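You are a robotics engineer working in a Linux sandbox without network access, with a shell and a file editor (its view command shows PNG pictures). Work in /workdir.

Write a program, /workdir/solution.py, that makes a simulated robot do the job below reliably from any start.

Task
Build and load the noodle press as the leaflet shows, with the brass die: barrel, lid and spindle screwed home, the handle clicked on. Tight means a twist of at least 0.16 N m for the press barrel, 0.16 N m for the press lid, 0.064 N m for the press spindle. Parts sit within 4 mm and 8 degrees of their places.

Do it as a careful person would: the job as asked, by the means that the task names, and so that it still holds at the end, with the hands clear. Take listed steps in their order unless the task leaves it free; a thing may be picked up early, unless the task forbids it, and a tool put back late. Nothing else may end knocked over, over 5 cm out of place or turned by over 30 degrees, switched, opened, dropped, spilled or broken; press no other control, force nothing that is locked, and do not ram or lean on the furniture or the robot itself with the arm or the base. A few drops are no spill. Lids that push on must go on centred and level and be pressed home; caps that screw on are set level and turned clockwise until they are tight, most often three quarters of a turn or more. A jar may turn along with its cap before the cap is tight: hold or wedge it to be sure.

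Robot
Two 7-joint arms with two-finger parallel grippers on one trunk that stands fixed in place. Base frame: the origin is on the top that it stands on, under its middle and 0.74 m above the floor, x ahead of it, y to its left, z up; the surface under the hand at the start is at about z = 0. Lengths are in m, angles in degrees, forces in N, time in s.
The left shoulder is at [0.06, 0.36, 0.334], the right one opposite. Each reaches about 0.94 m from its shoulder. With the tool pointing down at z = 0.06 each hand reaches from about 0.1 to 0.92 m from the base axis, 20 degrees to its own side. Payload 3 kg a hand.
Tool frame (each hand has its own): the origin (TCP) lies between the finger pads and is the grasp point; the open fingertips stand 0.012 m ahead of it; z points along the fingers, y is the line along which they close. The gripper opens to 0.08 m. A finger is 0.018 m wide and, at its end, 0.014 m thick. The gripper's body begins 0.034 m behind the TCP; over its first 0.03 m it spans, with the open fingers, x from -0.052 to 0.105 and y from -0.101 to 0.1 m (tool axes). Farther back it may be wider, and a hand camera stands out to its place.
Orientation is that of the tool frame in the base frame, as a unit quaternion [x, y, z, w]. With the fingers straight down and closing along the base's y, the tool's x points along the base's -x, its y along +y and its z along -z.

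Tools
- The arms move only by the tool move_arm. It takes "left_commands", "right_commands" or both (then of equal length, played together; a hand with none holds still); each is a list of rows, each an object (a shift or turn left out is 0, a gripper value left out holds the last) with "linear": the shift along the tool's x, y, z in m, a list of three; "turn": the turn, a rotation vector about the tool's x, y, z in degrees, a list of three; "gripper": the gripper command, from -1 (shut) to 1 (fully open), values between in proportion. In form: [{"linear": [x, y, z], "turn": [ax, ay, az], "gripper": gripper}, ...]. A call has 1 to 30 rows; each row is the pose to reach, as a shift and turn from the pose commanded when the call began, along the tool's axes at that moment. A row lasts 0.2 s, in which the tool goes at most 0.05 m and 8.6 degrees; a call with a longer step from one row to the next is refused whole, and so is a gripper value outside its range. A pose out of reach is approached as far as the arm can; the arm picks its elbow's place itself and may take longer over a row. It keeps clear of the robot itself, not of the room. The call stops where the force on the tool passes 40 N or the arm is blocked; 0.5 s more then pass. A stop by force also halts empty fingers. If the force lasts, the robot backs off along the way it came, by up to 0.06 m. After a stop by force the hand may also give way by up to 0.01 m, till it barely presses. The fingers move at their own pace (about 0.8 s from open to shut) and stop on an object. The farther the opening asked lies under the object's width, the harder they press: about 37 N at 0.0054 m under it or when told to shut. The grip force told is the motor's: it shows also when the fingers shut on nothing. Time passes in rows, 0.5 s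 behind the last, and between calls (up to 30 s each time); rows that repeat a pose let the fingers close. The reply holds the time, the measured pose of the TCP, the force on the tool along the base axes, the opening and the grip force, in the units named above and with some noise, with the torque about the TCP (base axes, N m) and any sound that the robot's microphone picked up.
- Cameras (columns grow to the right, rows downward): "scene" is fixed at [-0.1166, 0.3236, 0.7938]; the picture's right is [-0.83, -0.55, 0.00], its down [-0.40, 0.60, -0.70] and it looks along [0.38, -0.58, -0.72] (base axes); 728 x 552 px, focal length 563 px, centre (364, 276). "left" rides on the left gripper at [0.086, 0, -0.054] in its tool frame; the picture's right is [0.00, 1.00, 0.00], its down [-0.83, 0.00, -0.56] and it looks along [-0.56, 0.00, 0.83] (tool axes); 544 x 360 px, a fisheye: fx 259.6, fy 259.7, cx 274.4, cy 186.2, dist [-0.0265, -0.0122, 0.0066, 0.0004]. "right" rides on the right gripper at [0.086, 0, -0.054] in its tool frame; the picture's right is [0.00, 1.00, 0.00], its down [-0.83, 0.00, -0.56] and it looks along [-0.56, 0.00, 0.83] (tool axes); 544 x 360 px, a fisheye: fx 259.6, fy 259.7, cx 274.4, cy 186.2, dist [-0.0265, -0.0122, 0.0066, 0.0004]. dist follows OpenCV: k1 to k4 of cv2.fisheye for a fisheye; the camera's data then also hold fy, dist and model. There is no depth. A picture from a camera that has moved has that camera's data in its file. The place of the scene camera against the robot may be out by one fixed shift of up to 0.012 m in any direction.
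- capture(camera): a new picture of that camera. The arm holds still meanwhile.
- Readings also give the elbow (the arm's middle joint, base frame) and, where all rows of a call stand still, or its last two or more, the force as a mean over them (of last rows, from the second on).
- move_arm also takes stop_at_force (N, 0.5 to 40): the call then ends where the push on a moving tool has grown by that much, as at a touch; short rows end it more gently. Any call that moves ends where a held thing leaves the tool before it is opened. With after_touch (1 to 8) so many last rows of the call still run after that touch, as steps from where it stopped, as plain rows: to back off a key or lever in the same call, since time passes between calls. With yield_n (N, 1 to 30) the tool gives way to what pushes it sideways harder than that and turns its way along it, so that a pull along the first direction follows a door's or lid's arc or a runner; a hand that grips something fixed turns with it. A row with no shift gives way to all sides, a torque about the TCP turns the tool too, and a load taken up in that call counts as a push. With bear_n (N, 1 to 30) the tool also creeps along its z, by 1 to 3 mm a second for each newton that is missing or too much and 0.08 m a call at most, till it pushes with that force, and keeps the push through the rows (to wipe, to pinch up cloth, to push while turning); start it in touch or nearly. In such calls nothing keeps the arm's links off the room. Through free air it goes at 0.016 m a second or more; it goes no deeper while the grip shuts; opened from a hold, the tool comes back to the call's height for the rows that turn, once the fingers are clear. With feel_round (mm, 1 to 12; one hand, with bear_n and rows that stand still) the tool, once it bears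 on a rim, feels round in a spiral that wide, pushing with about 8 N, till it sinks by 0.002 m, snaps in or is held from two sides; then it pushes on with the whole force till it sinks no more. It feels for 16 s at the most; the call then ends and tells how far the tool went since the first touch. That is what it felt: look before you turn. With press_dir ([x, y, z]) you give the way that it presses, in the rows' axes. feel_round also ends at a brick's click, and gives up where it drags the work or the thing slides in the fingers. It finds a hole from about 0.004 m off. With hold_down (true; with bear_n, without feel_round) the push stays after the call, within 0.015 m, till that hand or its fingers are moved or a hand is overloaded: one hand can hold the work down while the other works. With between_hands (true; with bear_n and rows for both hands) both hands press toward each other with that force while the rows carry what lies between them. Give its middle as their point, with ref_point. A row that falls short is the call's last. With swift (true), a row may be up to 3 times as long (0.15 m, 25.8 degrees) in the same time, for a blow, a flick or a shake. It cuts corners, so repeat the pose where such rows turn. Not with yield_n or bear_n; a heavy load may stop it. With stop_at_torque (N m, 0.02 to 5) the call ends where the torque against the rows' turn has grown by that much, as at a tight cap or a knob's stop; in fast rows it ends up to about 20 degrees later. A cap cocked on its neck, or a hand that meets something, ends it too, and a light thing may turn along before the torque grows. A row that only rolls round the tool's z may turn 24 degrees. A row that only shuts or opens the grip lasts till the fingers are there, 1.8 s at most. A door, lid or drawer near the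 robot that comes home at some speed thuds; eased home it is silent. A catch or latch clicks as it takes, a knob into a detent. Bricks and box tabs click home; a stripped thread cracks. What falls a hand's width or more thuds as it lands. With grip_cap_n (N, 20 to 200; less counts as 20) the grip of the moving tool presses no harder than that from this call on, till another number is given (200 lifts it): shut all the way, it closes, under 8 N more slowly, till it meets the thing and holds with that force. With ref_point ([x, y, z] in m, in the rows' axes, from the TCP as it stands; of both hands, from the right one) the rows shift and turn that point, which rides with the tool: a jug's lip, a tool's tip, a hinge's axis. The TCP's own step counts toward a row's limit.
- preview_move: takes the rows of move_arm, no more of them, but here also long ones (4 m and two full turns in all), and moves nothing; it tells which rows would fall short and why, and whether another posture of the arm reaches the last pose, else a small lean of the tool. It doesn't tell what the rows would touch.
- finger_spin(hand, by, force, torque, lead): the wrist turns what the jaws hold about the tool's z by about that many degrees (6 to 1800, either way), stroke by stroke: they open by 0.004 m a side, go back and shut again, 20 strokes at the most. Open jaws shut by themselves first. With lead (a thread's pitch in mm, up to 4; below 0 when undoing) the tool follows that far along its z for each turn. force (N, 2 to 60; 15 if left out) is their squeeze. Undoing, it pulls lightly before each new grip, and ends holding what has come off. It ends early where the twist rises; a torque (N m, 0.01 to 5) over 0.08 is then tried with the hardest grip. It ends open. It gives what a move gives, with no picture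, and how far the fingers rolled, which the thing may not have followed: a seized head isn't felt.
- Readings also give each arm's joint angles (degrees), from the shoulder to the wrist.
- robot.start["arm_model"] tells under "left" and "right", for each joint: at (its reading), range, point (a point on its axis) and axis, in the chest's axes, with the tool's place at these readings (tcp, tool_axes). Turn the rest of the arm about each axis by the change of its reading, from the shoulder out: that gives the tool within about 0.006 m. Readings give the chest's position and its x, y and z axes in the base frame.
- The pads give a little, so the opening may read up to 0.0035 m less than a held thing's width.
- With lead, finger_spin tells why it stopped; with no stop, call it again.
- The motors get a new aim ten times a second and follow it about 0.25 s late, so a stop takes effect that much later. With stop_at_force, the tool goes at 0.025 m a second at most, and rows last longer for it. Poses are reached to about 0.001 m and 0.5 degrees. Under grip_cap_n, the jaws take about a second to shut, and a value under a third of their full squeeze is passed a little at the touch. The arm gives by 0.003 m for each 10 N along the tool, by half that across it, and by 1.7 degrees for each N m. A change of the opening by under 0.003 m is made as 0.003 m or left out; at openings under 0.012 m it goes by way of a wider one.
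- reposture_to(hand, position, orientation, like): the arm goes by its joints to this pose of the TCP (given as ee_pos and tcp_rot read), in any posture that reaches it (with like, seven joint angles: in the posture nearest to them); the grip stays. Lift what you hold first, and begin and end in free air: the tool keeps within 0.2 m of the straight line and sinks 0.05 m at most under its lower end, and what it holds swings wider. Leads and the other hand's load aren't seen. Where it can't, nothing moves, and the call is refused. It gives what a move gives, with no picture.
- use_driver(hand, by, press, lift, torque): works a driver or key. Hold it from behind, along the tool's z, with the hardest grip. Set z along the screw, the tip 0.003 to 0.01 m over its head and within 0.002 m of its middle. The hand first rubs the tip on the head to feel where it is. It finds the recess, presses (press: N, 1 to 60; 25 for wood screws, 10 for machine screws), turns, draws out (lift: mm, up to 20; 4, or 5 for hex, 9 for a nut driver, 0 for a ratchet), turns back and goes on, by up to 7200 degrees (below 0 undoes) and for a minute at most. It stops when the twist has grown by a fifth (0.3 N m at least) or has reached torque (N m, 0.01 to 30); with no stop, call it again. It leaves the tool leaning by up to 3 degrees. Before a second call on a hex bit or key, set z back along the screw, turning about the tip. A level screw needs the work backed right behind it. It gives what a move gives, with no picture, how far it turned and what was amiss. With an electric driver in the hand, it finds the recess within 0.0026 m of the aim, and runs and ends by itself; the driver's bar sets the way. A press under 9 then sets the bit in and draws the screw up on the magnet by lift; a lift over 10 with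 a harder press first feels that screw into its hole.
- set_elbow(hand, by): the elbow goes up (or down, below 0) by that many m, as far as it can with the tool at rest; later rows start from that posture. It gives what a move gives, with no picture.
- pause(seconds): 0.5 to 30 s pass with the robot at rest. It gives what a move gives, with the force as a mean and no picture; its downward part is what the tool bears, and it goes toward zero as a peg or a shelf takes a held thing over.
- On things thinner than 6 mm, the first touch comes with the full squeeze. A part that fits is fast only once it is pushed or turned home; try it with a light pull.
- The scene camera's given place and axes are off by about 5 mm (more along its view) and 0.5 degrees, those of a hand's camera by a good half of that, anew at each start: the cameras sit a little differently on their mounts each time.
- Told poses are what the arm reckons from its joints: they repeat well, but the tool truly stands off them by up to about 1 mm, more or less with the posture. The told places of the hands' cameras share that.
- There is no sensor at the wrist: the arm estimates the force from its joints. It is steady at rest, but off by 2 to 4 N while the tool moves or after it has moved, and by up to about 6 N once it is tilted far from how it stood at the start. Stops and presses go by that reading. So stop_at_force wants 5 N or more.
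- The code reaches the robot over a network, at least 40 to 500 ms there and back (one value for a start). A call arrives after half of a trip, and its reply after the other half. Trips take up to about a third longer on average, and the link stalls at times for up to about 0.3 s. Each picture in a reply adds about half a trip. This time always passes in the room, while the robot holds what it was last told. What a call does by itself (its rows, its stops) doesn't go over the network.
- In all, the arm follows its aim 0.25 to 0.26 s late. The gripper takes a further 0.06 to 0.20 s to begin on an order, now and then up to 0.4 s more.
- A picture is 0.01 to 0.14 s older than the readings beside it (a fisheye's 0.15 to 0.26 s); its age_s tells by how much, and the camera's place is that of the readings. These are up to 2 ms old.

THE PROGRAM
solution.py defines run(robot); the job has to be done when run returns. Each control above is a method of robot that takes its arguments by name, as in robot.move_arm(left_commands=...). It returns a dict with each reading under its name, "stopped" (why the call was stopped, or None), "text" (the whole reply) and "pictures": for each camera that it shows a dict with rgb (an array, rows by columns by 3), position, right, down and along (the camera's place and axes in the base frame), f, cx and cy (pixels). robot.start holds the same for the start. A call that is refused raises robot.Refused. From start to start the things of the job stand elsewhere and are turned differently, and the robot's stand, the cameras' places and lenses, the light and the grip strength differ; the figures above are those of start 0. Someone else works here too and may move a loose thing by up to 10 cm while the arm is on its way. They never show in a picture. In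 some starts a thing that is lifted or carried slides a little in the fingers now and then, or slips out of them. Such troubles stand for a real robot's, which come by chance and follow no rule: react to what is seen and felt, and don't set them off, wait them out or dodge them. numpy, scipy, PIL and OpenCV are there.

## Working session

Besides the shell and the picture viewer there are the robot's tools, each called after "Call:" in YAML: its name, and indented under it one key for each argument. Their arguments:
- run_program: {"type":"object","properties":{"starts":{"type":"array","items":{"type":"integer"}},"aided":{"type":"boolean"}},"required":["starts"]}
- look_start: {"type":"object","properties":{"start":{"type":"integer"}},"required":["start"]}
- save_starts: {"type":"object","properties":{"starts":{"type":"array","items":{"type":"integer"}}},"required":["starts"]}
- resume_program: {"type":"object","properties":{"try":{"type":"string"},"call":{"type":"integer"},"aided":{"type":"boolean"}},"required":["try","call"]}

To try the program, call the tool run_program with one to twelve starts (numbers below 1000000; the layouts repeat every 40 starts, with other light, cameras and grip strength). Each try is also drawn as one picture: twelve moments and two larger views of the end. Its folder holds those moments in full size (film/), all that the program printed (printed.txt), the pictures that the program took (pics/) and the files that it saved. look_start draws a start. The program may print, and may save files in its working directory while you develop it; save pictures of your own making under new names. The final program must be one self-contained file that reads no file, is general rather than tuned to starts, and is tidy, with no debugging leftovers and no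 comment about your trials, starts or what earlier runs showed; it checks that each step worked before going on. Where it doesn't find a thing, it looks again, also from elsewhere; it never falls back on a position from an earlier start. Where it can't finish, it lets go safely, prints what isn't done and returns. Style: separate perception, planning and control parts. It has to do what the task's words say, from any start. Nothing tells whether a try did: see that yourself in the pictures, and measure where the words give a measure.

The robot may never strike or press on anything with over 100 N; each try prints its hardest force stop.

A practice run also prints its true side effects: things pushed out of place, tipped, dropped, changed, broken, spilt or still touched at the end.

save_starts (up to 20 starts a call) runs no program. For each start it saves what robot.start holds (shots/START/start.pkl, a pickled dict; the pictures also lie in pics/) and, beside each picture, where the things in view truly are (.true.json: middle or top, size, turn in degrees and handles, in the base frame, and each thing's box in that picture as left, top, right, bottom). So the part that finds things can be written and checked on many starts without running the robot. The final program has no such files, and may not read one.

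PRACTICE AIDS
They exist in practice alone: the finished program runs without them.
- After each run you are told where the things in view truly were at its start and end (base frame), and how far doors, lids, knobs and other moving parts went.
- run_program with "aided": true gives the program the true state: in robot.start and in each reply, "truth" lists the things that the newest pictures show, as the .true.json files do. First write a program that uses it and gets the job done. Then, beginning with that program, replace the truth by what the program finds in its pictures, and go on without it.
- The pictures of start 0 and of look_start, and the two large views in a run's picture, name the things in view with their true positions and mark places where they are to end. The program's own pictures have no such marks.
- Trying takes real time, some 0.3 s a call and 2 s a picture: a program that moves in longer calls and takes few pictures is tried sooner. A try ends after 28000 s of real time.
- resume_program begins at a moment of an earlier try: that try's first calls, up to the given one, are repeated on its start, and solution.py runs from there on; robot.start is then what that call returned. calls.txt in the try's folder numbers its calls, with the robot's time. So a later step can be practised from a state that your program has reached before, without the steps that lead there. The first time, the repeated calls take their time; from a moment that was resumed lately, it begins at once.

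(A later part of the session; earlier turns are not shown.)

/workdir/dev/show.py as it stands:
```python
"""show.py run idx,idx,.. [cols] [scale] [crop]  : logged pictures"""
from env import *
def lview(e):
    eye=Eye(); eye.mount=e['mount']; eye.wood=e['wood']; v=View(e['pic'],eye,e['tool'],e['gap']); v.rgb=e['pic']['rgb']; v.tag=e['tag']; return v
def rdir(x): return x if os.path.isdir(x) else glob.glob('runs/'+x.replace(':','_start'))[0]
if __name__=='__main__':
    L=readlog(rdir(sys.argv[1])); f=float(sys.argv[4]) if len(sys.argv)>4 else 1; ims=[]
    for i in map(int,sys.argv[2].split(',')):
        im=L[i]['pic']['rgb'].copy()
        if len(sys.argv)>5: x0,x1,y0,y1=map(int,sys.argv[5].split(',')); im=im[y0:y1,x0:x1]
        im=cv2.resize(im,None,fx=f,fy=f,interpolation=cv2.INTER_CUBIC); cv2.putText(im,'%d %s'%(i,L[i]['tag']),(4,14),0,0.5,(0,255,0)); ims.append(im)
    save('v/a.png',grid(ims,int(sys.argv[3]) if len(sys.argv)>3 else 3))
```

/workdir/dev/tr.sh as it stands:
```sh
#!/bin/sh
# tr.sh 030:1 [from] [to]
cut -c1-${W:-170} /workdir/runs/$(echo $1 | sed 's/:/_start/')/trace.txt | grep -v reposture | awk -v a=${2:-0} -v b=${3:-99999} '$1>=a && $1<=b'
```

Call:
run_program:
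  starts: [88,89,90,91,92,94,95,96,97,98,99,120]
  aided: true

```text
start 88: the program ran to its end; ended at 1303 s after 555 calls; force stops 1, the hardest at 40 N; side effects: none; picture: runs/070_start88/film.png
truly, at the start (base frame, m): brass vermicelli die middle [0.313, -0.268, 0.007], turned -30.0 degrees; rice dough roll middle [0.454, 0.144, 0.034], turned 81.0 degrees; press piston middle [0.453, -0.429, 0.012], turned 105.0 degrees; press barrel middle [0.296, -0.036, 0.03], turned 56.0 degrees; press lid middle [0.222, -0.165, 0.019], turned -20.0 degrees; press spindle middle [0.467, -0.249, 0.056], turned -51.0 degrees; press handle middle [0.199, -0.569, 0.012], turned 32.0 degrees; leaflet middle [0.651, -0.276, 0.133], turned -95.0 degrees; spindle block middle [0.467, -0.249, 0.015], turned 129.0 degrees; dough saucer middle [0.454, 0.144, 0.007], turned 81.0 degrees; steel ribbon die middle [0.26, 0.08, 0.007], turned -90.0 degrees
truly, at the end (base frame, m): press barrel middle [0.31, -0.16, 0.108], turned 32.0 degrees; press lid middle [0.31, -0.16, 0.162], turned -84.0 degrees; press spindle middle [0.31, -0.16, 0.217], turned 0.0 degrees; press handle middle [0.31, -0.16, 0.264], turned 90.0 degrees
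Trying again, as the barrel keeps turning up elsewhere.
Trying again, as the barrel keeps turning up elsewhere.
Trying again, as the barrel keeps turning up elsewhere.
Trying again, as the fingers did not get hold of the dough.
Trying again, as the dough slipped out of the fingers.
The press is built and loaded.

start 89: the program ran to its end; ended at 950 s after 334 calls; force stops 0; side effects: none; picture: runs/070_start89/film.png
truly, at the start (base frame, m): brass vermicelli die middle [0.129, 0.139, 0.007], turned 121.0 degrees; rice dough roll middle [0.363, 0.414, 0.034], turned 71.0 degrees; press piston middle [0.127, -0.156, 0.012], turned -6.0 degrees; press barrel middle [0.467, 0.039, 0.027], turned 120.0 degrees; press lid middle [0.471, 0.217, 0.019], turned 144.0 degrees; press spindle middle [0.351, -0.063, 0.056], turned -108.0 degrees; press handle middle [0.149, -0.008, 0.012], turned -10.0 degrees; leaflet middle [0.651, 0.12, 0.133], turned -84.0 degrees; dough saucer middle [0.363, 0.414, 0.007], turned 71.0 degrees; gas knob middle [0.475, 0.63, 0.014], turned -135.0 degrees; inner cap middle [0.39, 0.635, 0.007], turned -90.0 degrees; steel ribbon die middle [0.26, 0.38, 0.007], turned -90.0 degrees; spindle block middle [0.351, -0.063, 0.015], turned 72.0 degrees; gas knob middle [0.475, 0.705, 0.014], turned -55.0 degrees; brass inner crown middle [0.39, 0.715, 0.01], turned -90.0 degrees
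truly, at the end (base frame, m): press piston middle [0.31, 0.14, 0.153], turned 159.0 degrees; press barrel middle [0.31, 0.14, 0.108], turned -81.0 degrees; press lid middle [0.31, 0.14, 0.162], turned -112.0 degrees; press spindle middle [0.31, 0.14, 0.217], turned -15.0 degrees; press handle middle [0.31, 0.14, 0.264], turned -90.0 degrees
The press is built and loaded.

start 90: the program ran to its end; ended at 1017 s after 401 calls; force stops 0; side effects: none; picture: runs/070_start90/film.png
truly, at the start (base frame, m): brass vermicelli die middle [0.473, 0.425, 0.007], turned -100.0 degrees; rice dough roll middle [0.355, 0.369, 0.034], turned 88.0 degrees; press piston middle [0.307, -0.204, 0.012], turned -96.0 degrees; press barrel middle [0.184, 0.151, 0.027], turned -120.0 degrees; press lid middle [0.483, 0.071, 0.019], turned 75.0 degrees; press spindle middle [0.425, -0.042, 0.056], turned -115.0 degrees; press handle middle [0.197, -0.206, 0.012], turned -120.0 degrees; leaflet middle [0.652, 0.169, 0.133], turned -84.0 degrees; spindle block middle [0.425, -0.042, 0.015], turned 65.0 degrees; dough saucer middle [0.355, 0.369, 0.007], turned 88.0 degrees; steel ribbon die middle [0.26, 0.38, 0.007], turned -90.0 degrees
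truly, at the end (base frame, m): press barrel middle [0.31, 0.14, 0.108], turned -57.0 degrees; press lid middle [0.31, 0.14, 0.162], turned 150.0 degrees; press spindle middle [0.31, 0.14, 0.217], turned -15.0 degrees; press handle middle [0.31, 0.14, 0.264], turned -90.0 degrees
Trying again, as the die slipped out of the fingers.
Trying again, as the barrel slipped out of the fingers.
The press is built and loaded.

start 91: the program ran to its end; ended at 913 s after 358 calls; force stops 0; side effects: none; picture: runs/070_start91/film.png
truly, at the start (base frame, m): brass vermicelli die middle [0.324, -0.09, 0.007], turned 17.0 degrees; rice dough roll middle [0.294, 0.38, 0.034], turned 98.0 degrees; press piston middle [0.175, 0.058, 0.012], turned -28.0 degrees; press barrel middle [0.36, 0.194, 0.027], turned -33.0 degrees; press lid middle [0.125, -0.077, 0.019], turned 109.0 degrees; press spindle middle [0.426, -0.134, 0.056], turned -92.0 degrees; press handle middle [0.116, -0.2, 0.012], turned -162.0 degrees; leaflet middle [0.606, 0.031, 0.133], turned -86.0 degrees; spindle block middle [0.426, -0.134, 0.015], turned 88.0 degrees
truly, at the end (base frame, m): press barrel middle [0.31, 0.04, 0.108], turned 30.0 degrees; press lid middle [0.31, 0.04, 0.162], turned -161.0 degrees; press spindle middle [0.31, 0.04, 0.217], turned 30.0 degrees; press handle middle [0.31, 0.04, 0.264], turned 90.0 degrees
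Trying again, as the fingers did not get hold of the die.
The press is built and loaded.

start 92: the program ran to its end; ended at 892 s after 336 calls; force stops 0; side effects: none; picture: runs/070_start92/film.png
truly, at the start (base frame, m): brass vermicelli die middle [0.111, 0.122, 0.007], turned -94.0 degrees; rice dough roll middle [0.278, 0.477, 0.034], turned 82.0 degrees; press piston middle [0.119, -0.113, 0.012], turned -5.0 degrees; press barrel middle [0.382, 0.227, 0.027], turned -20.0 degrees; press lid middle [0.332, -0.003, 0.019], turned -162.0 degrees; press spindle middle [0.228, -0.061, 0.056], turned -55.0 degrees; press handle middle [0.347, -0.157, 0.012], turned -96.0 degrees; leaflet middle [0.551, 0.188, 0.133], turned -90.0 degrees
truly, at the end (base frame, m): press piston middle [0.21, 0.14, 0.153], turned 146.0 degrees; press barrel middle [0.21, 0.14, 0.108], turned 30.0 degrees; press lid middle [0.21, 0.14, 0.162], turned -119.0 degrees; press spindle middle [0.21, 0.14, 0.217], turned 120.0 degrees; press handle middle [0.21, 0.14, 0.264], turned -90.0 degrees; brass flame ring middle [0.175, 0.89, 0.008], turned -90.0 degrees
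The press is built and loaded.

start 94: the program ran to its end; ended at 1040 s after 455 calls; force stops 0; side effects: none; picture: runs/070_start94/film.png
truly, at the start (base frame, m): brass vermicelli die middle [0.232, 0.144, 0.007], turned -165.0 degrees; rice dough roll middle [0.393, 0.082, 0.034], turned 100.0 degrees; press piston middle [0.289, -0.523, 0.012], turned -107.0 degrees; press barrel middle [0.147, -0.207, 0.027], turned -88.0 degrees; press lid middle [0.421, -0.428, 0.019], turned 108.0 degrees; press spindle middle [0.319, -0.388, 0.056], turned -113.0 degrees; press handle middle [0.559, -0.545, 0.012], turned 170.0 degrees; leaflet middle [0.615, -0.078, 0.133], turned -98.0 degrees; dough saucer middle [0.393, 0.082, 0.007], turned 100.0 degrees; spindle block middle [0.319, -0.388, 0.015], turned 67.0 degrees; steel ribbon die middle [0.26, 0.03, 0.007], turned -90.0 degrees
truly, at the end (base frame, m): press barrel middle [0.31, -0.21, 0.108], turned -60.0 degrees; press lid middle [0.31, -0.21, 0.162], turned 137.0 degrees; press spindle middle [0.31, -0.21, 0.217], turned 59.0 degrees; press handle middle [0.31, -0.21, 0.264], turned -90.0 degrees
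Trying again, as the barrel slipped out of the fingers.
Trying again, as the barrel slipped out of the fingers.
Trying again, as the barrel slipped out of the fingers.
The press is built and loaded.

start 95: the program ran to its end; ended at 2117 s after 1002 calls; force stops 1, the hardest at 40 N; side effects: none; picture: runs/070_start95/film.png
truly, at the start (base frame, m): brass vermicelli die middle [0.125, 0.023, 0.007], turned 148.0 degrees; rice dough roll middle [0.453, 0.453, 0.034], turned 83.0 degrees; press piston middle [0.146, 0.159, 0.012], turned 67.0 degrees; press barrel middle [0.347, 0.148, 0.027], turned 46.0 degrees; press lid middle [0.272, -0.209, 0.019], turned -61.0 degrees; press spindle middle [0.342, -0.002, 0.056], turned -94.0 degrees; press handle middle [0.377, -0.173, 0.012], turned 73.0 degrees; leaflet middle [0.566, 0.125, 0.133], turned -89.0 degrees; spindle block middle [0.342, -0.002, 0.015], turned 86.0 degrees; dough saucer middle [0.453, 0.453, 0.007], turned 83.0 degrees
truly, at the end (base frame, m): brass vermicelli die middle [0.26, 0.19, 0.074], turned 51.0 degrees; rice dough roll middle [0.453, 0.453, 0.034], turned 83.0 degrees; press piston middle [0.146, 0.159, 0.012], turned 67.0 degrees; press barrel middle [0.452, 0.048, 0.028], turned 3.0 degrees; press lid middle [0.272, -0.209, 0.019], turned -61.0 degrees; press spindle middle [0.343, -0.009, 0.056], turned -97.0 degrees; press handle middle [0.377, -0.173, 0.012], turned 73.0 degrees; brass flame ring middle [0.225, 0.94, 0.008], turned -90.0 degrees
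Trying again, as the die slipped out of the fingers.
Trying again, as the barrel slipped out of the fingers.
Trying again, as the barrel is not to be seen.
Trying again, as the barrel is not to be seen.
Trying again, as the barrel is not to be seen.
Trying again, as the barrel is not to be seen.
Trying again, as the barrel is not to be seen.
Trying again, as the barrel is not to be seen.
Trying again, as the barrel is not to be seen.
Trying again, as the barrel is not to be seen.
Stopped, as the barrel could not be fitted.
Not fitted: barrel, dough, piston, lid, spindle, handle.

start 96: the program ran to its end; ended at 860 s after 330 calls; force stops 0; side effects: none; picture: runs/070_start96/film.png
truly, at the start (base frame, m): brass vermicelli die middle [0.377, 0.02, 0.007], turned 128.0 degrees; rice dough roll middle [0.336, 0.235, 0.034], turned 76.0 degrees; press piston middle [0.195, -0.19, 0.012], turned -71.0 degrees; press barrel middle [0.457, -0.095, 0.027], turned 57.0 degrees; press lid middle [0.376, -0.21, 0.019], turned 114.0 degrees; press spindle middle [0.309, -0.33, 0.056], turned -114.0 degrees; press handle middle [0.428, -0.465, 0.012], turned 157.0 degrees; leaflet middle [0.63, -0.101, 0.133], turned -89.0 degrees; spindle block middle [0.309, -0.33, 0.015], turned 66.0 degrees
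truly, at the end (base frame, m): press barrel middle [0.31, -0.11, 0.108], turned -179.0 degrees; press lid middle [0.31, -0.11, 0.162], turned 83.0 degrees; press spindle middle [0.31, -0.11, 0.217], turned 1.0 degrees; press handle middle [0.31, -0.11, 0.264], turned -91.0 degrees
The press is built and loaded.

start 97: the program ran to its end; ended at 828 s after 322 calls; force stops 0; side effects: none; picture: runs/070_start97/film.png
truly, at the start (base frame, m): brass vermicelli die middle [0.362, 0.011, 0.007], turned -87.0 degrees; rice dough roll middle [0.378, 0.182, 0.034], turned 67.0 degrees; press piston middle [0.387, -0.266, 0.012], turned 35.0 degrees; press barrel middle [0.158, 0.129, 0.027], turned -39.0 degrees; press lid middle [0.385, -0.131, 0.019], turned 134.0 degrees; press spindle middle [0.245, -0.214, 0.056], turned -112.0 degrees; press handle middle [0.281, -0.372, 0.012], turned -63.0 degrees; leaflet middle [0.665, 0.028, 0.133], turned -89.0 degrees; dough saucer middle [0.378, 0.182, 0.007], turned 67.0 degrees; spindle block middle [0.245, -0.214, 0.015], turned 68.0 degrees; steel ribbon die middle [0.26, 0.18, 0.007], turned -90.0 degrees
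truly, at the end (base frame, m): press barrel middle [0.31, -0.06, 0.108], turned 63.0 degrees; press lid middle [0.31, -0.06, 0.162], turned -106.0 degrees; press spindle middle [0.31, -0.06, 0.217], turned 15.0 degrees; press handle middle [0.31, -0.06, 0.264], turned -90.0 degrees
The press is built and loaded.

start 98: the program ran to its end; ended at 877 s after 360 calls; force stops 0; side effects: none; picture: runs/070_start98/film.png
truly, at the start (base frame, m): brass vermicelli die middle [0.515, 0.201, 0.007], turned -82.0 degrees; rice dough roll middle [0.457, 0.374, 0.034], turned 59.0 degrees; press piston middle [0.342, -0.123, 0.012], turned 35.0 degrees; press barrel middle [0.29, 0.256, 0.027], turned 15.0 degrees; press lid middle [0.445, 0.123, 0.019], turned 89.0 degrees; press spindle middle [0.314, 0.016, 0.056], turned -51.0 degrees; press handle middle [0.302, -0.227, 0.012], turned 176.0 degrees; leaflet middle [0.662, 0.064, 0.133], turned -92.0 degrees; dough saucer middle [0.457, 0.374, 0.007], turned 59.0 degrees; spindle block middle [0.314, 0.016, 0.015], turned 129.0 degrees
truly, at the end (base frame, m): press barrel middle [0.31, 0.14, 0.108], turned -30.0 degrees; press lid middle [0.31, 0.14, 0.162], turned 24.0 degrees; press spindle middle [0.31, 0.14, 0.217], turned 31.0 degrees; press handle middle [0.31, 0.14, 0.264], turned -89.0 degrees
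The press is built and loaded.

start 99: the program ran to its end; ended at 893 s after 349 calls; force stops 0; side effects: none; picture: runs/070_start99/film.png
truly, at the start (base frame, m): brass vermicelli die middle [0.414, 0.212, 0.007], turned -55.0 degrees; rice dough roll middle [0.38, 0.521, 0.034], turned 117.0 degrees; press piston middle [0.411, 0.054, 0.012], turned 56.0 degrees; press barrel middle [0.278, 0.267, 0.027], turned 151.0 degrees; press lid middle [0.235, -0.163, 0.019], turned -156.0 degrees; press spindle middle [0.314, -0.007, 0.056], turned -110.0 degrees; press handle middle [0.149, 0.076, 0.012], turned -108.0 degrees; leaflet middle [0.598, 0.244, 0.133], turned -92.0 degrees; spindle block middle [0.314, -0.007, 0.015], turned 70.0 degrees; dough saucer middle [0.38, 0.521, 0.007], turned 117.0 degrees; steel ribbon die middle [0.21, 0.43, 0.007], turned -90.0 degrees
truly, at the end (base frame, m): press barrel middle [0.26, 0.19, 0.108], turned -29.0 degrees; press lid middle [0.26, 0.19, 0.162], turned -112.0 degrees; press spindle middle [0.26, 0.19, 0.217], turned -29.0 degrees; press handle middle [0.26, 0.19, 0.264], turned -90.0 degrees
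The press is built and loaded.

start 120: the program ran to its end; ended at 845 s after 325 calls; force stops 0; side effects: none; picture: runs/070_start120/film.png
truly, at the start (base frame, m): brass vermicelli die middle [0.134, 0.054, 0.007], turned -128.0 degrees; rice dough roll middle [0.38, 0.066, 0.034], turned 111.0 degrees; press piston middle [0.14, -0.108, 0.012], turned 167.0 degrees; press barrel middle [0.367, -0.062, 0.027], turned 86.0 degrees; press lid middle [0.225, -0.331, 0.019], turned 156.0 degrees; press spindle middle [0.353, -0.299, 0.056], turned -58.0 degrees; press handle middle [0.439, -0.402, 0.012], turned 172.0 degrees; leaflet middle [0.583, -0.124, 0.133], turned -91.0 degrees; spindle block middle [0.353, -0.299, 0.015], turned 122.0 degrees; dough saucer middle [0.38, 0.066, 0.007], turned 111.0 degrees
truly, at the end (base frame, m): press barrel middle [0.31, -0.16, 0.108], turned 30.0 degrees; press lid middle [0.31, -0.16, 0.162], turned -85.0 degrees; press spindle middle [0.31, -0.16, 0.217], turned -61.0 degrees; press handle middle [0.31, -0.16, 0.264], turned -90.0 degrees
The press is built and loaded.
```

```bash
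cd /workdir && W=170 dev/tr.sh 070:95 | grep -v reposture | sed -n 1,75p
```

```text
 147.9  press [259.2, 188.6, 0.0] [-1.3, -0.4, 1.1] [-0.2, 2.6, -2.6]
 147.9 FIT die
 147.9  plan die right press lean 15->15 open 0.062 cost 2.7 cpu 0.4
 170.3  see 18 die 0.78 True err [-0.8, -1.0, 0.0] tilt 0/0
 181.4  gripped 19 0.50/1.00 moved [-1.3, 0.0, 0.3] 0.0 deg err [-2.2, -0.1, 0.0] tilt 0/0 gap 0.0433 
 186.9    move_arm stopped in row 12 (right hand): the held thing left the tool; the commanded thud 
 190.6 TROUBLE the die slipped out of the fingers
 190.6 RECOVER die [0.193, 0.116, 0.121]
 216.8  see 21 barrel 0.43 True err [-0.6, 0.2, 0.7] tilt 93/93
 216.8  see 21 piston 0.84 True err [-0.8, -1.1, 0.0] tilt 0/0
 216.8  see 21 die 0.74 True err [-0.3, -1.2, 0.0] tilt 0/0
 216.8  plan die right press lean 0->0 open 0.062 cost 2.6 cpu 0.4
 224.1  see 22 die 0.72 True err [-0.6, -1.5, 0.0] tilt 0/0
 234.1  gripped 23 0.55/1.00 moved [-0.4, 0.0, 0.0] 0.0 deg err [-0.9, -0.8, 0.0] tilt 0/0 gap 0.0429 
 240.8  slide 24 0.49 [-0.9, 0.0, 0.8] 0.3 deg err [-1.1, 0.9, -0.8] tilt 0/0 (before err [-0.7, 0.2, 0.0] tilt 0/0)
 246.5   feel True to 0.0800 at [260.1, 189.5, 87.7] part z 0.0695 [2.0, 4.5, 1.7]
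 263.0   feel True to 0.0900 at [259.6, 188.8, 96.2]  [-0.3, 1.0, 1.4]
 264.2    move_arm stopped in row 1 (right hand): the force on the tool passed its limit at 40 N (the readings are from after the stop); the commanded pose is now the mea
 264.2   round [0.2, -0.1, -2.9] [259.8, 188.7, 93.3]  [0.8, 0.9, 1.8]
 267.2  on_press 25 0.81/0.91 moved [-0.0, 0.0, -0.6] 0.0 deg err [-0.8, -1.4, 0.6] tilt 0/0 gap 0.0558 
 267.2 FIT barrel
 267.2  plan barrel NONE
 267.2  shove barrel right top [346.4, 148.2, 70.8] [44.9, 47.0, 0.0] lean 0 swing -0 cpu 8.6
 282.4  see 26 barrel 0.39 True err [0.2, -0.8, 0.7] tilt 93/93
 293.3   feel True to 0.0588 at [346.8, 148.4, 63.5]  [1.1, -0.3, 2.4]
 298.4   wipe [390.9, 195.8, 59.2] [-0.1, -0.3, 1.0]
 310.6  see 28 barrel 0.35 True err [-0.7, -1.0, 0.7] tilt 93/93
 310.6  plan barrel NONE
 310.6  shove barrel left push [261.3, 116.6, 37.9] [33.2, 11.1, 0.0] lean 20 swing -90 cpu 4.7
 336.2  see 29 barrel 0.44 True err [-0.7, -1.1, 0.7] tilt 93/93
 359.4  see 31 barrel 0.40 True err [-1.6, -2.0, 0.7] tilt 93/93
 359.4  plan barrel right press lean 30->63 open 0.069 cost 3.5 cpu 0.5
 381.7  see 32 barrel 0.44 True err [-0.2, -0.5, 0.7] tilt 93/93
 396.7  gripped 33 0.28/1.00 moved [0.3, -0.0, 0.2] 0.0 deg err [-0.3, -0.9, 0.7] tilt 93/93 gap 0.0499 
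 400.9    move_arm stopped in row 6 (right hand): the held thing left the tool; the commanded  thud 
 404.5 TROUBLE the barrel slipped out of the fingers
 404.5 RECOVER barrel [0.385, 0.176, 0.204]
 424.8  see 35 barrel 0.12 False err [0.1, -0.3, -0.3] tilt 93/93
 441.4  on_press 37 0.06/0.49 moved [-0.3, 0.8, -0.4] 1.0 deg err [-192.9, 140.7, 80.4] tilt 1/93 gap 0.0160 
 441.4  on_press 37 0.07/0.35 moved [-0.6, -0.6, -8.7] 9.6 deg err [-196.1, 133.6, 107.1] tilt 10/93 gap 0.0160 
 488.3  see 45 barrel 0.11 False err [-0.5, -0.4, -0.3] tilt 93/93
 543.6  see 53 barrel 0.11 False err [-0.4, -0.7, -0.3] tilt 93/93
 605.6  see 61 barrel 0.11 False err [-0.8, -1.1, -0.3] tilt 93/93
 605.6 TROUBLE the barrel is not to be seen
 605.6 RECOVER barrel [0.38, 0.5, 0.36]
 630.9  see 63 block 0.66 True err [-0.1, -1.8, 0.0] tilt 0/0
 630.9  see 63 spindle 0.44 True err [-0.7, -1.1, 0.0] tilt 0/0 yaw -3/-97.0
 630.9  see 63 barrel 0.15 True err [-0.8, -2.3, -0.3] tilt 93/93
 630.9  plan barrel NONE
 630.9  shove barrel right push [441.9, 134.6, 37.9] [2.1, -34.9, 0.0] lean 20 swing 90 cpu 8.3
 665.8  see 64 barrel 0.07 False err [0.5, -1.8, -0.3] tilt 93/93
 678.6  see 66 spindle 0.47 True err [-0.9, -2.0, 0.0] tilt 0/0 yaw -4/-97.0
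 678.6  see 66 barrel 0.11 False err [-1.1, -0.8, -0.3] tilt 93/93
 696.5  on_press 68 0.09/0.44 moved [3.7, -1.2, -14.0] 13.8 deg err [-186.1, 134.7, 92.6] tilt 14/93 gap 0.0800 
 696.5  on_press 68 0.09/0.36 moved [2.8, -2.5, -8.3] 7.8 deg err [-197.6, 143.3, 106.8] tilt 8/93 gap 0.0800 
 744.1  see 76 barrel 0.11 False err [-1.3, -0.8, -0.3] tilt 93/93
 804.3  see 84 barrel 0.11 False err [-1.2, -1.1, -0.3] tilt 93/93
 866.9  see 92 barrel 0.06 False err [-369.1, -59.9, 18.0] tilt 180/93
 866.9 TROUBLE the barrel is not to be seen
 866.9 RECOVER barrel [0.38, 0.5, 0.361]
 888.8  see 94 spindle 0.44 True err [-1.1, -2.3, 0.0] tilt 0/0 yaw 2/-97.0
 888.8  see 94 barrel 0.13 False err [-1.4, -1.4, -0.3] tilt 93/93
 904.2  on_press 96 0.13/0.96 moved [-7.7, 2.5, 3.0] 12.0 deg err [-197.9, 140.3, 74.1] tilt 12/93 gap 0.0495 
 904.2  on_press 96 0.15/0.91 moved [-3.9, -0.1, 0.4] 9.8 deg err [-190.8, 144.4, 96.9] tilt 10/93 gap 0.0495 
 953.1  see 104 barrel 0.06 False err [-122.3, 619.2, 18.0] tilt 180/93
1005.9  see 112 barrel 0.05 False err [-210.1, 384.1, 18.0] tilt 180/93
1065.0  see 120 barrel 0.12 False err [-1.6, -1.9, -0.3] tilt 93/93
1065.0 TROUBLE the barrel is not to be seen
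1065.0 RECOVER barrel [0.38, -0.5, 0.36]
1088.3  see 122 spindle 0.38 True err [-0.2, -1.9, 0.0] tilt 0/0 yaw 2/-97.0
1088.3  see 122 barrel 0.11 False err [-0.6, -0.9, -0.3] tilt 93/93
1106.0  on_press 124 0.09/0.43 moved [4.9, -5.1, -13.7] 13.6 deg err [-186.3, 137.1, 92.4] tilt 14/93 gap 0.0800 
1106.0  on_press 124 0.09/0.36 moved [1.8, -2.9, -6.9] 8.1 deg err [-196.5, 143.4, 105.5] tilt 8/93 gap 0.0800 
1152.7  see 132 barrel 0.11 False err [-1.0, -0.9, -0.3] tilt 93/93
1208.5  see 140 barrel 0.11 False err [-0.9, -1.2, -0.3] tilt 93/93
```

```bash
cd /workdir && W=170 dev/tr.sh 070:88 | grep -v reposture | sed -n 8,110p
```

```text
 167.0  see 21 die 0.81 True err [-2.3, 0.6, 0.0] tilt 0/0
 178.6  gripped 22 0.44/1.00 moved [-0.9, 0.0, 0.2] 0.0 deg err [-3.3, -0.6, -0.0] tilt 0/0 gap 0.0434 
 185.3  slide 23 0.57 [-0.7, 0.0, 0.6] 0.2 deg err [-0.2, -2.9, -0.1] tilt 0/0 (before err [-0.2, -2.1, 0.3] tilt 0/0)
 191.4   feel True to 0.0811 at [309.5, -158.3, 90.5] part z 0.0708 [-0.6, -0.2, -0.8]
 198.5    move_arm stopped in row 1 (left hand): it sank and bears again, or is held from two sides; the commanded pose is now the measured one  
 198.5   round [0.1, -1.8, -1.5] [309.6, -160.1, 89.0] part z 0.0693 [0.8, 0.0, -0.6]
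 215.4   feel True to 0.0900 at [309.3, -158.5, 97.7]  [-0.6, 1.0, 1.7]
 222.9    move_arm stopped in row 1 (left hand): the force on the tool passed its limit at 40 N (the readings are from after the stop); the commanded pose is now the meas
 222.9   round [-2.8, 1.5, -4.3] [306.5, -157.0, 93.4]  [-0.3, 1.7, 0.5]
 225.6  on_press 24 0.76/0.97 moved [0.0, -0.0, -0.8] 0.0 deg err [-1.3, 1.2, 0.8] tilt 0/0 gap 0.0563 
 225.6 FIT barrel
 225.6  plan barrel left press lean 15->78 open 0.069 cost 2.4 cpu 0.7
 229.9  see 25 barrel 0.19 True err [-1.7, 0.2, -2.3] tilt 93/89
 229.9  plan barrel left press lean 30->63 open 0.069 cost 2.7 cpu 1.2
 239.2  see 26 barrel 0.13 False err [-2.8, -1.0, -2.3] tilt 93/89
 253.1  see 28 lid 0.64 True err [-0.7, 0.7, -0.5] tilt 0/0
 253.1  see 28 barrel 0.37 True err [-0.3, 1.0, -2.3] tilt 93/89
 253.1  plan barrel left press lean 15->78 open 0.069 cost 2.6 cpu 0.8
 261.7  see 29 barrel 0.23 True err [-2.1, -0.5, -2.3] tilt 93/89
 261.7  plan barrel right press lean 30->63 open 0.069 cost 2.5 cpu 1.2
 285.0  see 30 barrel 0.38 True err [1.3, 3.0, -2.3] tilt 93/89
 285.0  plan barrel left press lean 15->78 open 0.069 cost 2.4 cpu 0.9
 304.5  see 31 barrel 0.23 True err [-1.9, -0.9, -2.3] tilt 93/89
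 304.5  plan barrel right press lean 30->63 open 0.069 cost 2.5 cpu 1.2
 327.9  see 32 barrel 0.35 True err [1.2, 2.8, -2.3] tilt 93/89
 327.9 TROUBLE the barrel keeps turning up elsewhere
 327.9 RECOVER barrel [0.309, -0.013, 0.088]
 340.3  see 34 barrel 0.33 True err [0.4, 2.8, -2.3] tilt 93/89
 340.3  plan barrel left press lean 15->78 open 0.069 cost 2.4 cpu 0.8
 361.0  see 35 barrel 0.24 True err [-1.8, -0.8, -2.3] tilt 93/89
 361.0  plan barrel right press lean 30->63 open 0.069 cost 2.5 cpu 1.1
 384.4  see 36 barrel 0.38 True err [1.1, 3.0, -2.3] tilt 93/89
 384.4  plan barrel left press lean 15->78 open 0.069 cost 2.4 cpu 0.8
 404.0  see 37 barrel 0.24 True err [-2.1, -0.8, -2.3] tilt 93/89
 404.0  plan barrel right press lean 30->63 open 0.069 cost 2.5 cpu 1.2
 427.6  see 38 barrel 0.38 True err [1.0, 3.0, -2.3] tilt 93/89
 427.6  plan barrel left press lean 15->78 open 0.069 cost 2.5 cpu 0.9
 447.3  see 39 barrel 0.22 True err [-2.0, -0.7, -2.3] tilt 93/89
 447.3  plan barrel right press lean 30->63 open 0.069 cost 2.5 cpu 1.2
 470.8  see 40 barrel 0.36 True err [1.0, 3.0, -2.3] tilt 93/89
 470.8 TROUBLE the barrel keeps turning up elsewhere
 470.8 RECOVER barrel [0.308, -0.015, 0.086]
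 483.2  see 42 barrel 0.33 True err [-0.2, 3.1, -2.3] tilt 93/89
 483.2  plan barrel left press lean 15->78 open 0.069 cost 2.4 cpu 0.8
 504.4  see 43 barrel 0.22 True err [-1.6, -2.0, -2.3] tilt 93/89
 504.4  plan barrel left press lean 15->78 open 0.069 cost 2.6 cpu 0.6
 510.5  see 44 barrel 0.23 True err [-2.3, -0.4, -2.3] tilt 93/89
 510.5  plan barrel right press lean 30->63 open 0.069 cost 2.5 cpu 1.1
 534.7  see 45 barrel 0.38 True err [1.0, 2.9, -2.3] tilt 93/89
 534.7  plan barrel left press lean 15->78 open 0.069 cost 2.5 cpu 0.8
 554.3  see 46 barrel 0.24 True err [-2.0, -0.6, -2.3] tilt 93/89
 554.3  plan barrel right press lean 30->63 open 0.069 cost 2.5 cpu 1.2
 578.6  see 47 barrel 0.35 True err [0.7, 2.9, -2.3] tilt 93/89
 578.6  plan barrel left press lean 15->78 open 0.069 cost 2.5 cpu 0.9
 599.7  see 48 barrel 0.23 True err [-1.7, -0.9, -2.3] tilt 93/89
 599.7 TROUBLE the barrel keeps turning up elsewhere
 599.7 RECOVER barrel [0.296, -0.03, 0.088]
 614.8  see 50 lid 0.61 True err [-1.0, 0.5, -0.5] tilt 0/0
 614.8  see 50 barrel 0.33 True err [-0.2, 1.5, -2.3] tilt 93/89
 614.8  plan barrel left press lean 15->78 open 0.069 cost 2.6 cpu 0.7
 623.6  see 51 barrel 0.21 True err [-3.0, -0.1, -2.3] tilt 93/89
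 638.8  gripped 52 0.29/1.00 moved [-1.3, 0.0, -0.4] 0.0 deg err [-2.0, -2.0, -2.3] tilt 93/89 gap 0.0504 
 648.1  slide 53 0.44 [-0.1, -0.0, 0.1] 0.2 deg err [-2.1, -1.2, 1.6] tilt 0/4 (before err [-2.1, -1.2, 1.6] tilt 0/4)
 653.6   feel True to 0.1040 at [309.8, -159.2, 113.0] part z 0.0710 [-2.2, -1.5, 0.8]
 663.0  leaning 54 0.55 0.7 deg err [-1.5, 0.6, -0.8] tilt 1/0
 690.2    finger_spin   310.0
 691.5    elbow [11.0, 35.0, 55.0, 119.0, -41.0, 47.0, -144.0] -> [29.0, 25.0, 36.0, 121.0, -23.0, 40.0, -155.0]
 691.5   spin left False [309.8, -160.2, 140.6]
 719.3    finger_spin   310.0
 720.4    elbow [29.0, 26.0, 36.0, 121.0, -24.0, 40.0, -105.0] -> [37.0, 24.0, 27.0, 121.0, -18.0, 39.0, -110.0]
 720.4   spin left False [310.1, -159.6, 137.7]
 735.9    finger_spin the twist at the wrist rose to the torque asked for  63.0
 736.9    elbow [19.0, 30.0, 46.0, 120.0, -32.0, 43.0, -199.0] -> [24.0, 28.0, 40.0, 120.0, -27.0, 41.0, -202.0]
 736.9   spin left True [310.2, -159.4, 136.8]
 739.6  on_press 55 0.47/0.99 moved [0.0, 0.0, -0.4] 0.0 deg err [-1.3, 1.2, 0.4] tilt 0/0 gap 0.0675 
 739.6 FIT dough
 739.6  plan dough left press lean 0->0 open 0.058 cost 1.5 cpu 0.5
 750.1  see 56 saucer 0.14 True err [-1.9, 1.2, -0.5] tilt 0/0
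 750.1  see 56 dough 0.49 True err [-1.7, 1.2, 0.0] tilt 0/0
 776.0   soft 0.0459 0.2 False 0.0026
 776.0 TROUBLE the fingers did not get hold of the dough
 776.0 RECOVER dough [0.452, 0.146, 0.062]
 787.8  see 58 saucer 0.85 True err [-1.5, 1.5, -0.5] tilt 0/0
 787.8  see 58 saucer 0.13 True err [-1.5, 1.5, -0.5] tilt 0/0
 787.8  see 58 dough 0.41 True err [-2.0, 1.2, 0.0] tilt 0/0
 787.8  plan dough left press lean 0->0 open 0.058 cost 1.6 cpu 0.5
 793.0  see 59 saucer 0.14 True err [-1.4, 1.4, -0.5] tilt 0/0
 793.0  see 59 dough 0.55 True err [-2.1, 1.1, 0.0] tilt 0/0
 814.3    move_arm stopped in row 1 (left hand): the held thing left the tool; the commanded p  
 819.2   soft 0.0364 0.7 True 0.0029
 824.3 TROUBLE the dough slipped out of the fingers
 824.3 RECOVER dough [0.451, 0.145, 0.102]
 843.4  see 62 saucer 0.85 True err [-1.6, 1.4, -0.5] tilt 0/0
 843.4  see 62 saucer 0.13 True err [-1.6, 1.4, -0.5] tilt 0/0
 843.4  see 62 dough 0.36 True err [-1.6, 2.3, 0.0] tilt 0/0
 843.4  plan dough left press lean 0->0 open 0.058 cost 1.6 cpu 0.5
 850.2  see 63 saucer 0.13 True err [-1.6, 1.1, -0.5] tilt 0/0
 850.2  see 63 dough 0.40 True err [-2.4, 0.5, 0.0] tilt 0/0
 868.7   soft 0.0364 1.0 True 0.0031999999999999997
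 875.6  slide 65 0.34 [0.0, 0.0, -0.2] 0.2 deg err [-1.0, 0.3, -0.0] tilt 0/0 (before err [-1.1, 0.2, -0.2] tilt 0/0)
 889.5   feel False to 0.1679 at [308.6, -158.7, 168.3] part z 0.1104 [-0.5, -1.4, -1.2]
 892.3  loaded True
 892.3 FIT piston
```

```bash
cd /workdir && cat dev/crop.py; cat dev/st1.py | head -30; ls dev
```

```text
from show import *
L=readlog(rdir(sys.argv[1])); ims=[]; name=sys.argv[2]; half=float(sys.argv[4]) if len(sys.argv)>4 else 0.06
for i in map(int,sys.argv[3].split(',')):
    v=lview(L[i]); t=[t for t in L[i]['truth'] if name in t['name']][0]
    c=v.project(np.array([t['centre']]))[0].round().astype(int); rgb=v.rgb
    h=int(half*v.focal[0]/np.linalg.norm(v.camera[:3,3]-t['centre']))
    p=cv2.copyMakeBorder(rgb,300,300,300,300,cv2.BORDER_CONSTANT)
    im=cv2.resize(p[c[1]+300-h:c[1]+300+h,c[0]+300-h:c[0]+300+h],(260,260),interpolation=cv2.INTER_CUBIC)
    im=np.clip(im*1.4,0,255).astype(np.uint8)
    cv2.putText(im,'%d tilt %s'%(i,t['tilt']),(5,15),0,.5,(0,255,0)); ims.append(im)
save('v/a.png',grid(ims,4))
import glob,re,sys,numpy as np,collections
good=collections.defaultdict(list); bad=collections.defaultdict(list)
for f in sorted(glob.glob('runs/*/trace.txt')):
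    run=f.split('/')[1]
    if int(run[:3])<int(sys.argv[1]): continue
    for l in open(f):
        m=re.match(r'\s*([\d.]+)\s+see (\d+) (\w+) ([\d.]+) (True|False) err \[(.*?)\]',l)
        if m:
            e=np.linalg.norm(eval(m[6])); (good if e<10 else bad)[m[3]].append((float(m[4]),run[:3]+':'+run[9:],m[2]))
for n in good:
    g=sorted(good[n]); b=sorted(bad[n])[::-1]
    print(n,len(g),'low true',[ '%.2f %s/%s'%x for x in g[:5]],'p10 %.2f'%g[len(g)//10][0]); print('    high false',['%.2f %s/%s'%x for x in b[:5]])
base0.py
c1.py
c2.py
c3.py
c4.py
collect1.py
crop.py
ed.py
env.py
fit0.py
h1.py
h2.py
h3.py
h4.py
kin.py
lay.py
lib.py
logs.py
mk.sh
p1.py
p2.py
p3.py
p4.py
p5.py
p6.py
q1.py
q10.py
q11.py
q12.py
q13.py
q14.py
q15.py
q16.py
q17.py
q2.py
q3.py
q4.py
q5.py
q6.py
q7.py
q8.py
q9.py
r1.py
r10.py
r11.py
r11.sh
r2.py
r3.py
r4.py
r5.py
r6.py
r7.py
r8.py
r9.py
reg.py
resume.json
rig.py
s1.py
s2.py
s3.py
s4.py
s5.py
s6.py
s7.py
show.py
soft_sum.py
st1.py
st2.py
sum.sh
t1.py
t2.py
t3.py
t4.py
t5.py
tr.sh
trace.py
vt.py
x_drop.py
x_look.py
x_loop.py
x_near.py
x_probe.py
x_resume.py
x_soft.py
x_soft2.py
x_soft3.py
x_soft4.py
x_soft5.py
```

```bash
cd /workdir && python3 dev/crop.py 070:95 barrel 34,35,62,63,64,65,66,94 0.09; cat dev/show.py dev/logs.py | cut -c1-200; python3 dev/st1.py 46 | cut -c1-220
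```

```text
"""show.py run idx,idx,.. [cols] [scale] [crop]  : logged pictures"""
from env import *
def lview(e):
    eye=Eye(); eye.mount=e['mount']; eye.wood=e['wood']; v=View(e['pic'],eye,e['tool'],e['gap']); v.rgb=e['pic']['rgb']; v.tag=e['tag']; return v
def rdir(x): return x if os.path.isdir(x) else glob.glob('runs/'+x.replace(':','_start'))[0]
if __name__=='__main__':
    L=readlog(rdir(sys.argv[1])); f=float(sys.argv[4]) if len(sys.argv)>4 else 1; ims=[]
    for i in map(int,sys.argv[2].split(',')):
        im=L[i]['pic']['rgb'].copy()
        if len(sys.argv)>5: x0,x1,y0,y1=map(int,sys.argv[5].split(',')); im=im[y0:y1,x0:x1]
        im=cv2.resize(im,None,fx=f,fy=f,interpolation=cv2.INTER_CUBIC); cv2.putText(im,'%d %s'%(i,L[i]['tag']),(4,14),0,0.5,(0,255,0)); ims.append(im)
    save('v/a.png',grid(ims,int(sys.argv[3]) if len(sys.argv)>3 else 3))
import pickle,cv2,numpy as np,sys
sys.path.insert(0,'/workdir/dev')
from vt import *
def readlog(path):
    L=pickle.load(open(path+'/log.pkl','rb'))
    for e in L:
        if 'png' in e: e['pic']['rgb']=cv2.imdecode(e.pop('png'),1)
    return L
def sheet(L,n=4,f=1.0,name='v/a.png'):
    ims=[]
    for e in L:
        im=e['pic']['rgb'].copy(); cv2.putText(im,e['tag'],(4,14),0,0.5,(0,255,0)); ims.append(cv2.resize(im,None,fx=f,fy=f,interpolation=cv2.INTER_AREA if f<1 else cv2.INTER_CUBIC))
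    save(name,grid(ims,n))
if __name__=='__main__':
    L=readlog(sys.argv[1]); sheet([e for e in L if any(k in e['tag'] for k in sys.argv[2].split(','))],int(sys.argv[3]),float(sys.argv[4]))
die 94 low true ['0.38 047:58/21', '0.39 047:58/22', '0.60 050:7/18', '0.61 056:7/18', '0.62 046:17/18'] p10 0.69
    high false ['0.00 046:10/25']
barrel 181 low true ['0.07 070:95/64', '0.10 070:95/188', '0.11 047:41/31', '0.11 070:95/122', '0.11 070:95/132'] p10 0.11
    high false ['0.29 047:41/29', '0.23 048:4/26', '0.19 048:4/56', '0.16 070:94/25', '0.15 048:4/53']
dough 73 low true ['0.29 047:41/42', '0.30 047:58/51', '0.35 047:45/38', '0.36 047:41/43', '0.36 047:58/52'] p10 0.38
    high false ['0.21 065:93/61', '0.20 065:93/51', '0.16 065:93/56', '0.13 065:93/41', '0.11 065:93/46']
piston 81 low true ['0.50 050:6/31', '0.51 065:6/35', '0.51 065:6/39', '0.51 065:86/31', '0.60 047:53/55'] p10 0.67
    high false ['0.02 047:53/45']
lid 82 low true ['0.00 047:58/68', '0.13 047:58/75', '0.35 048:43/39', '0.36 065:43/40', '0.39 046:17/34'] p10 0.42
    high false ['0.46 046:18/34']
spindle 144 low true ['0.13 050:48/61', '0.15 050:48/59', '0.16 047:41/79', '0.16 047:41/80', '0.19 047:53/77'] p10 0.25
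    high false ['0.44 050:13/70', '0.41 050:13/73', '0.41 050:13/59', '0.39 050:13/62', '0.38 050:13/85']
handle 199 low true ['0.41 063:48/70', '0.43 059:48/11', '0.47 058:48/10', '0.48 060:48/34', '0.48 060:48/40'] p10 0.50
    high false ['0.08 058:48/126', '0.07 058:48/70', '0.07 058:48/42', '0.07 058:48/154', '0.07 047:45/154']
block 154 low true ['0.00 047:41/80', '0.00 047:58/98', '0.00 050:13/52', '0.08 056:13/39', '0.08 056:13/40'] p10 0.10
    high false ['0.04 050:13/85', '0.04 050:13/70', '0.04 050:13/59', '0.03 050:13/62']
saucer 59 low true ['0.00 065:93/36', '0.00 065:93/41', '0.00 065:93/46', '0.00 065:93/51', '0.00 065:93/56'] p10 0.00
    high false []
```

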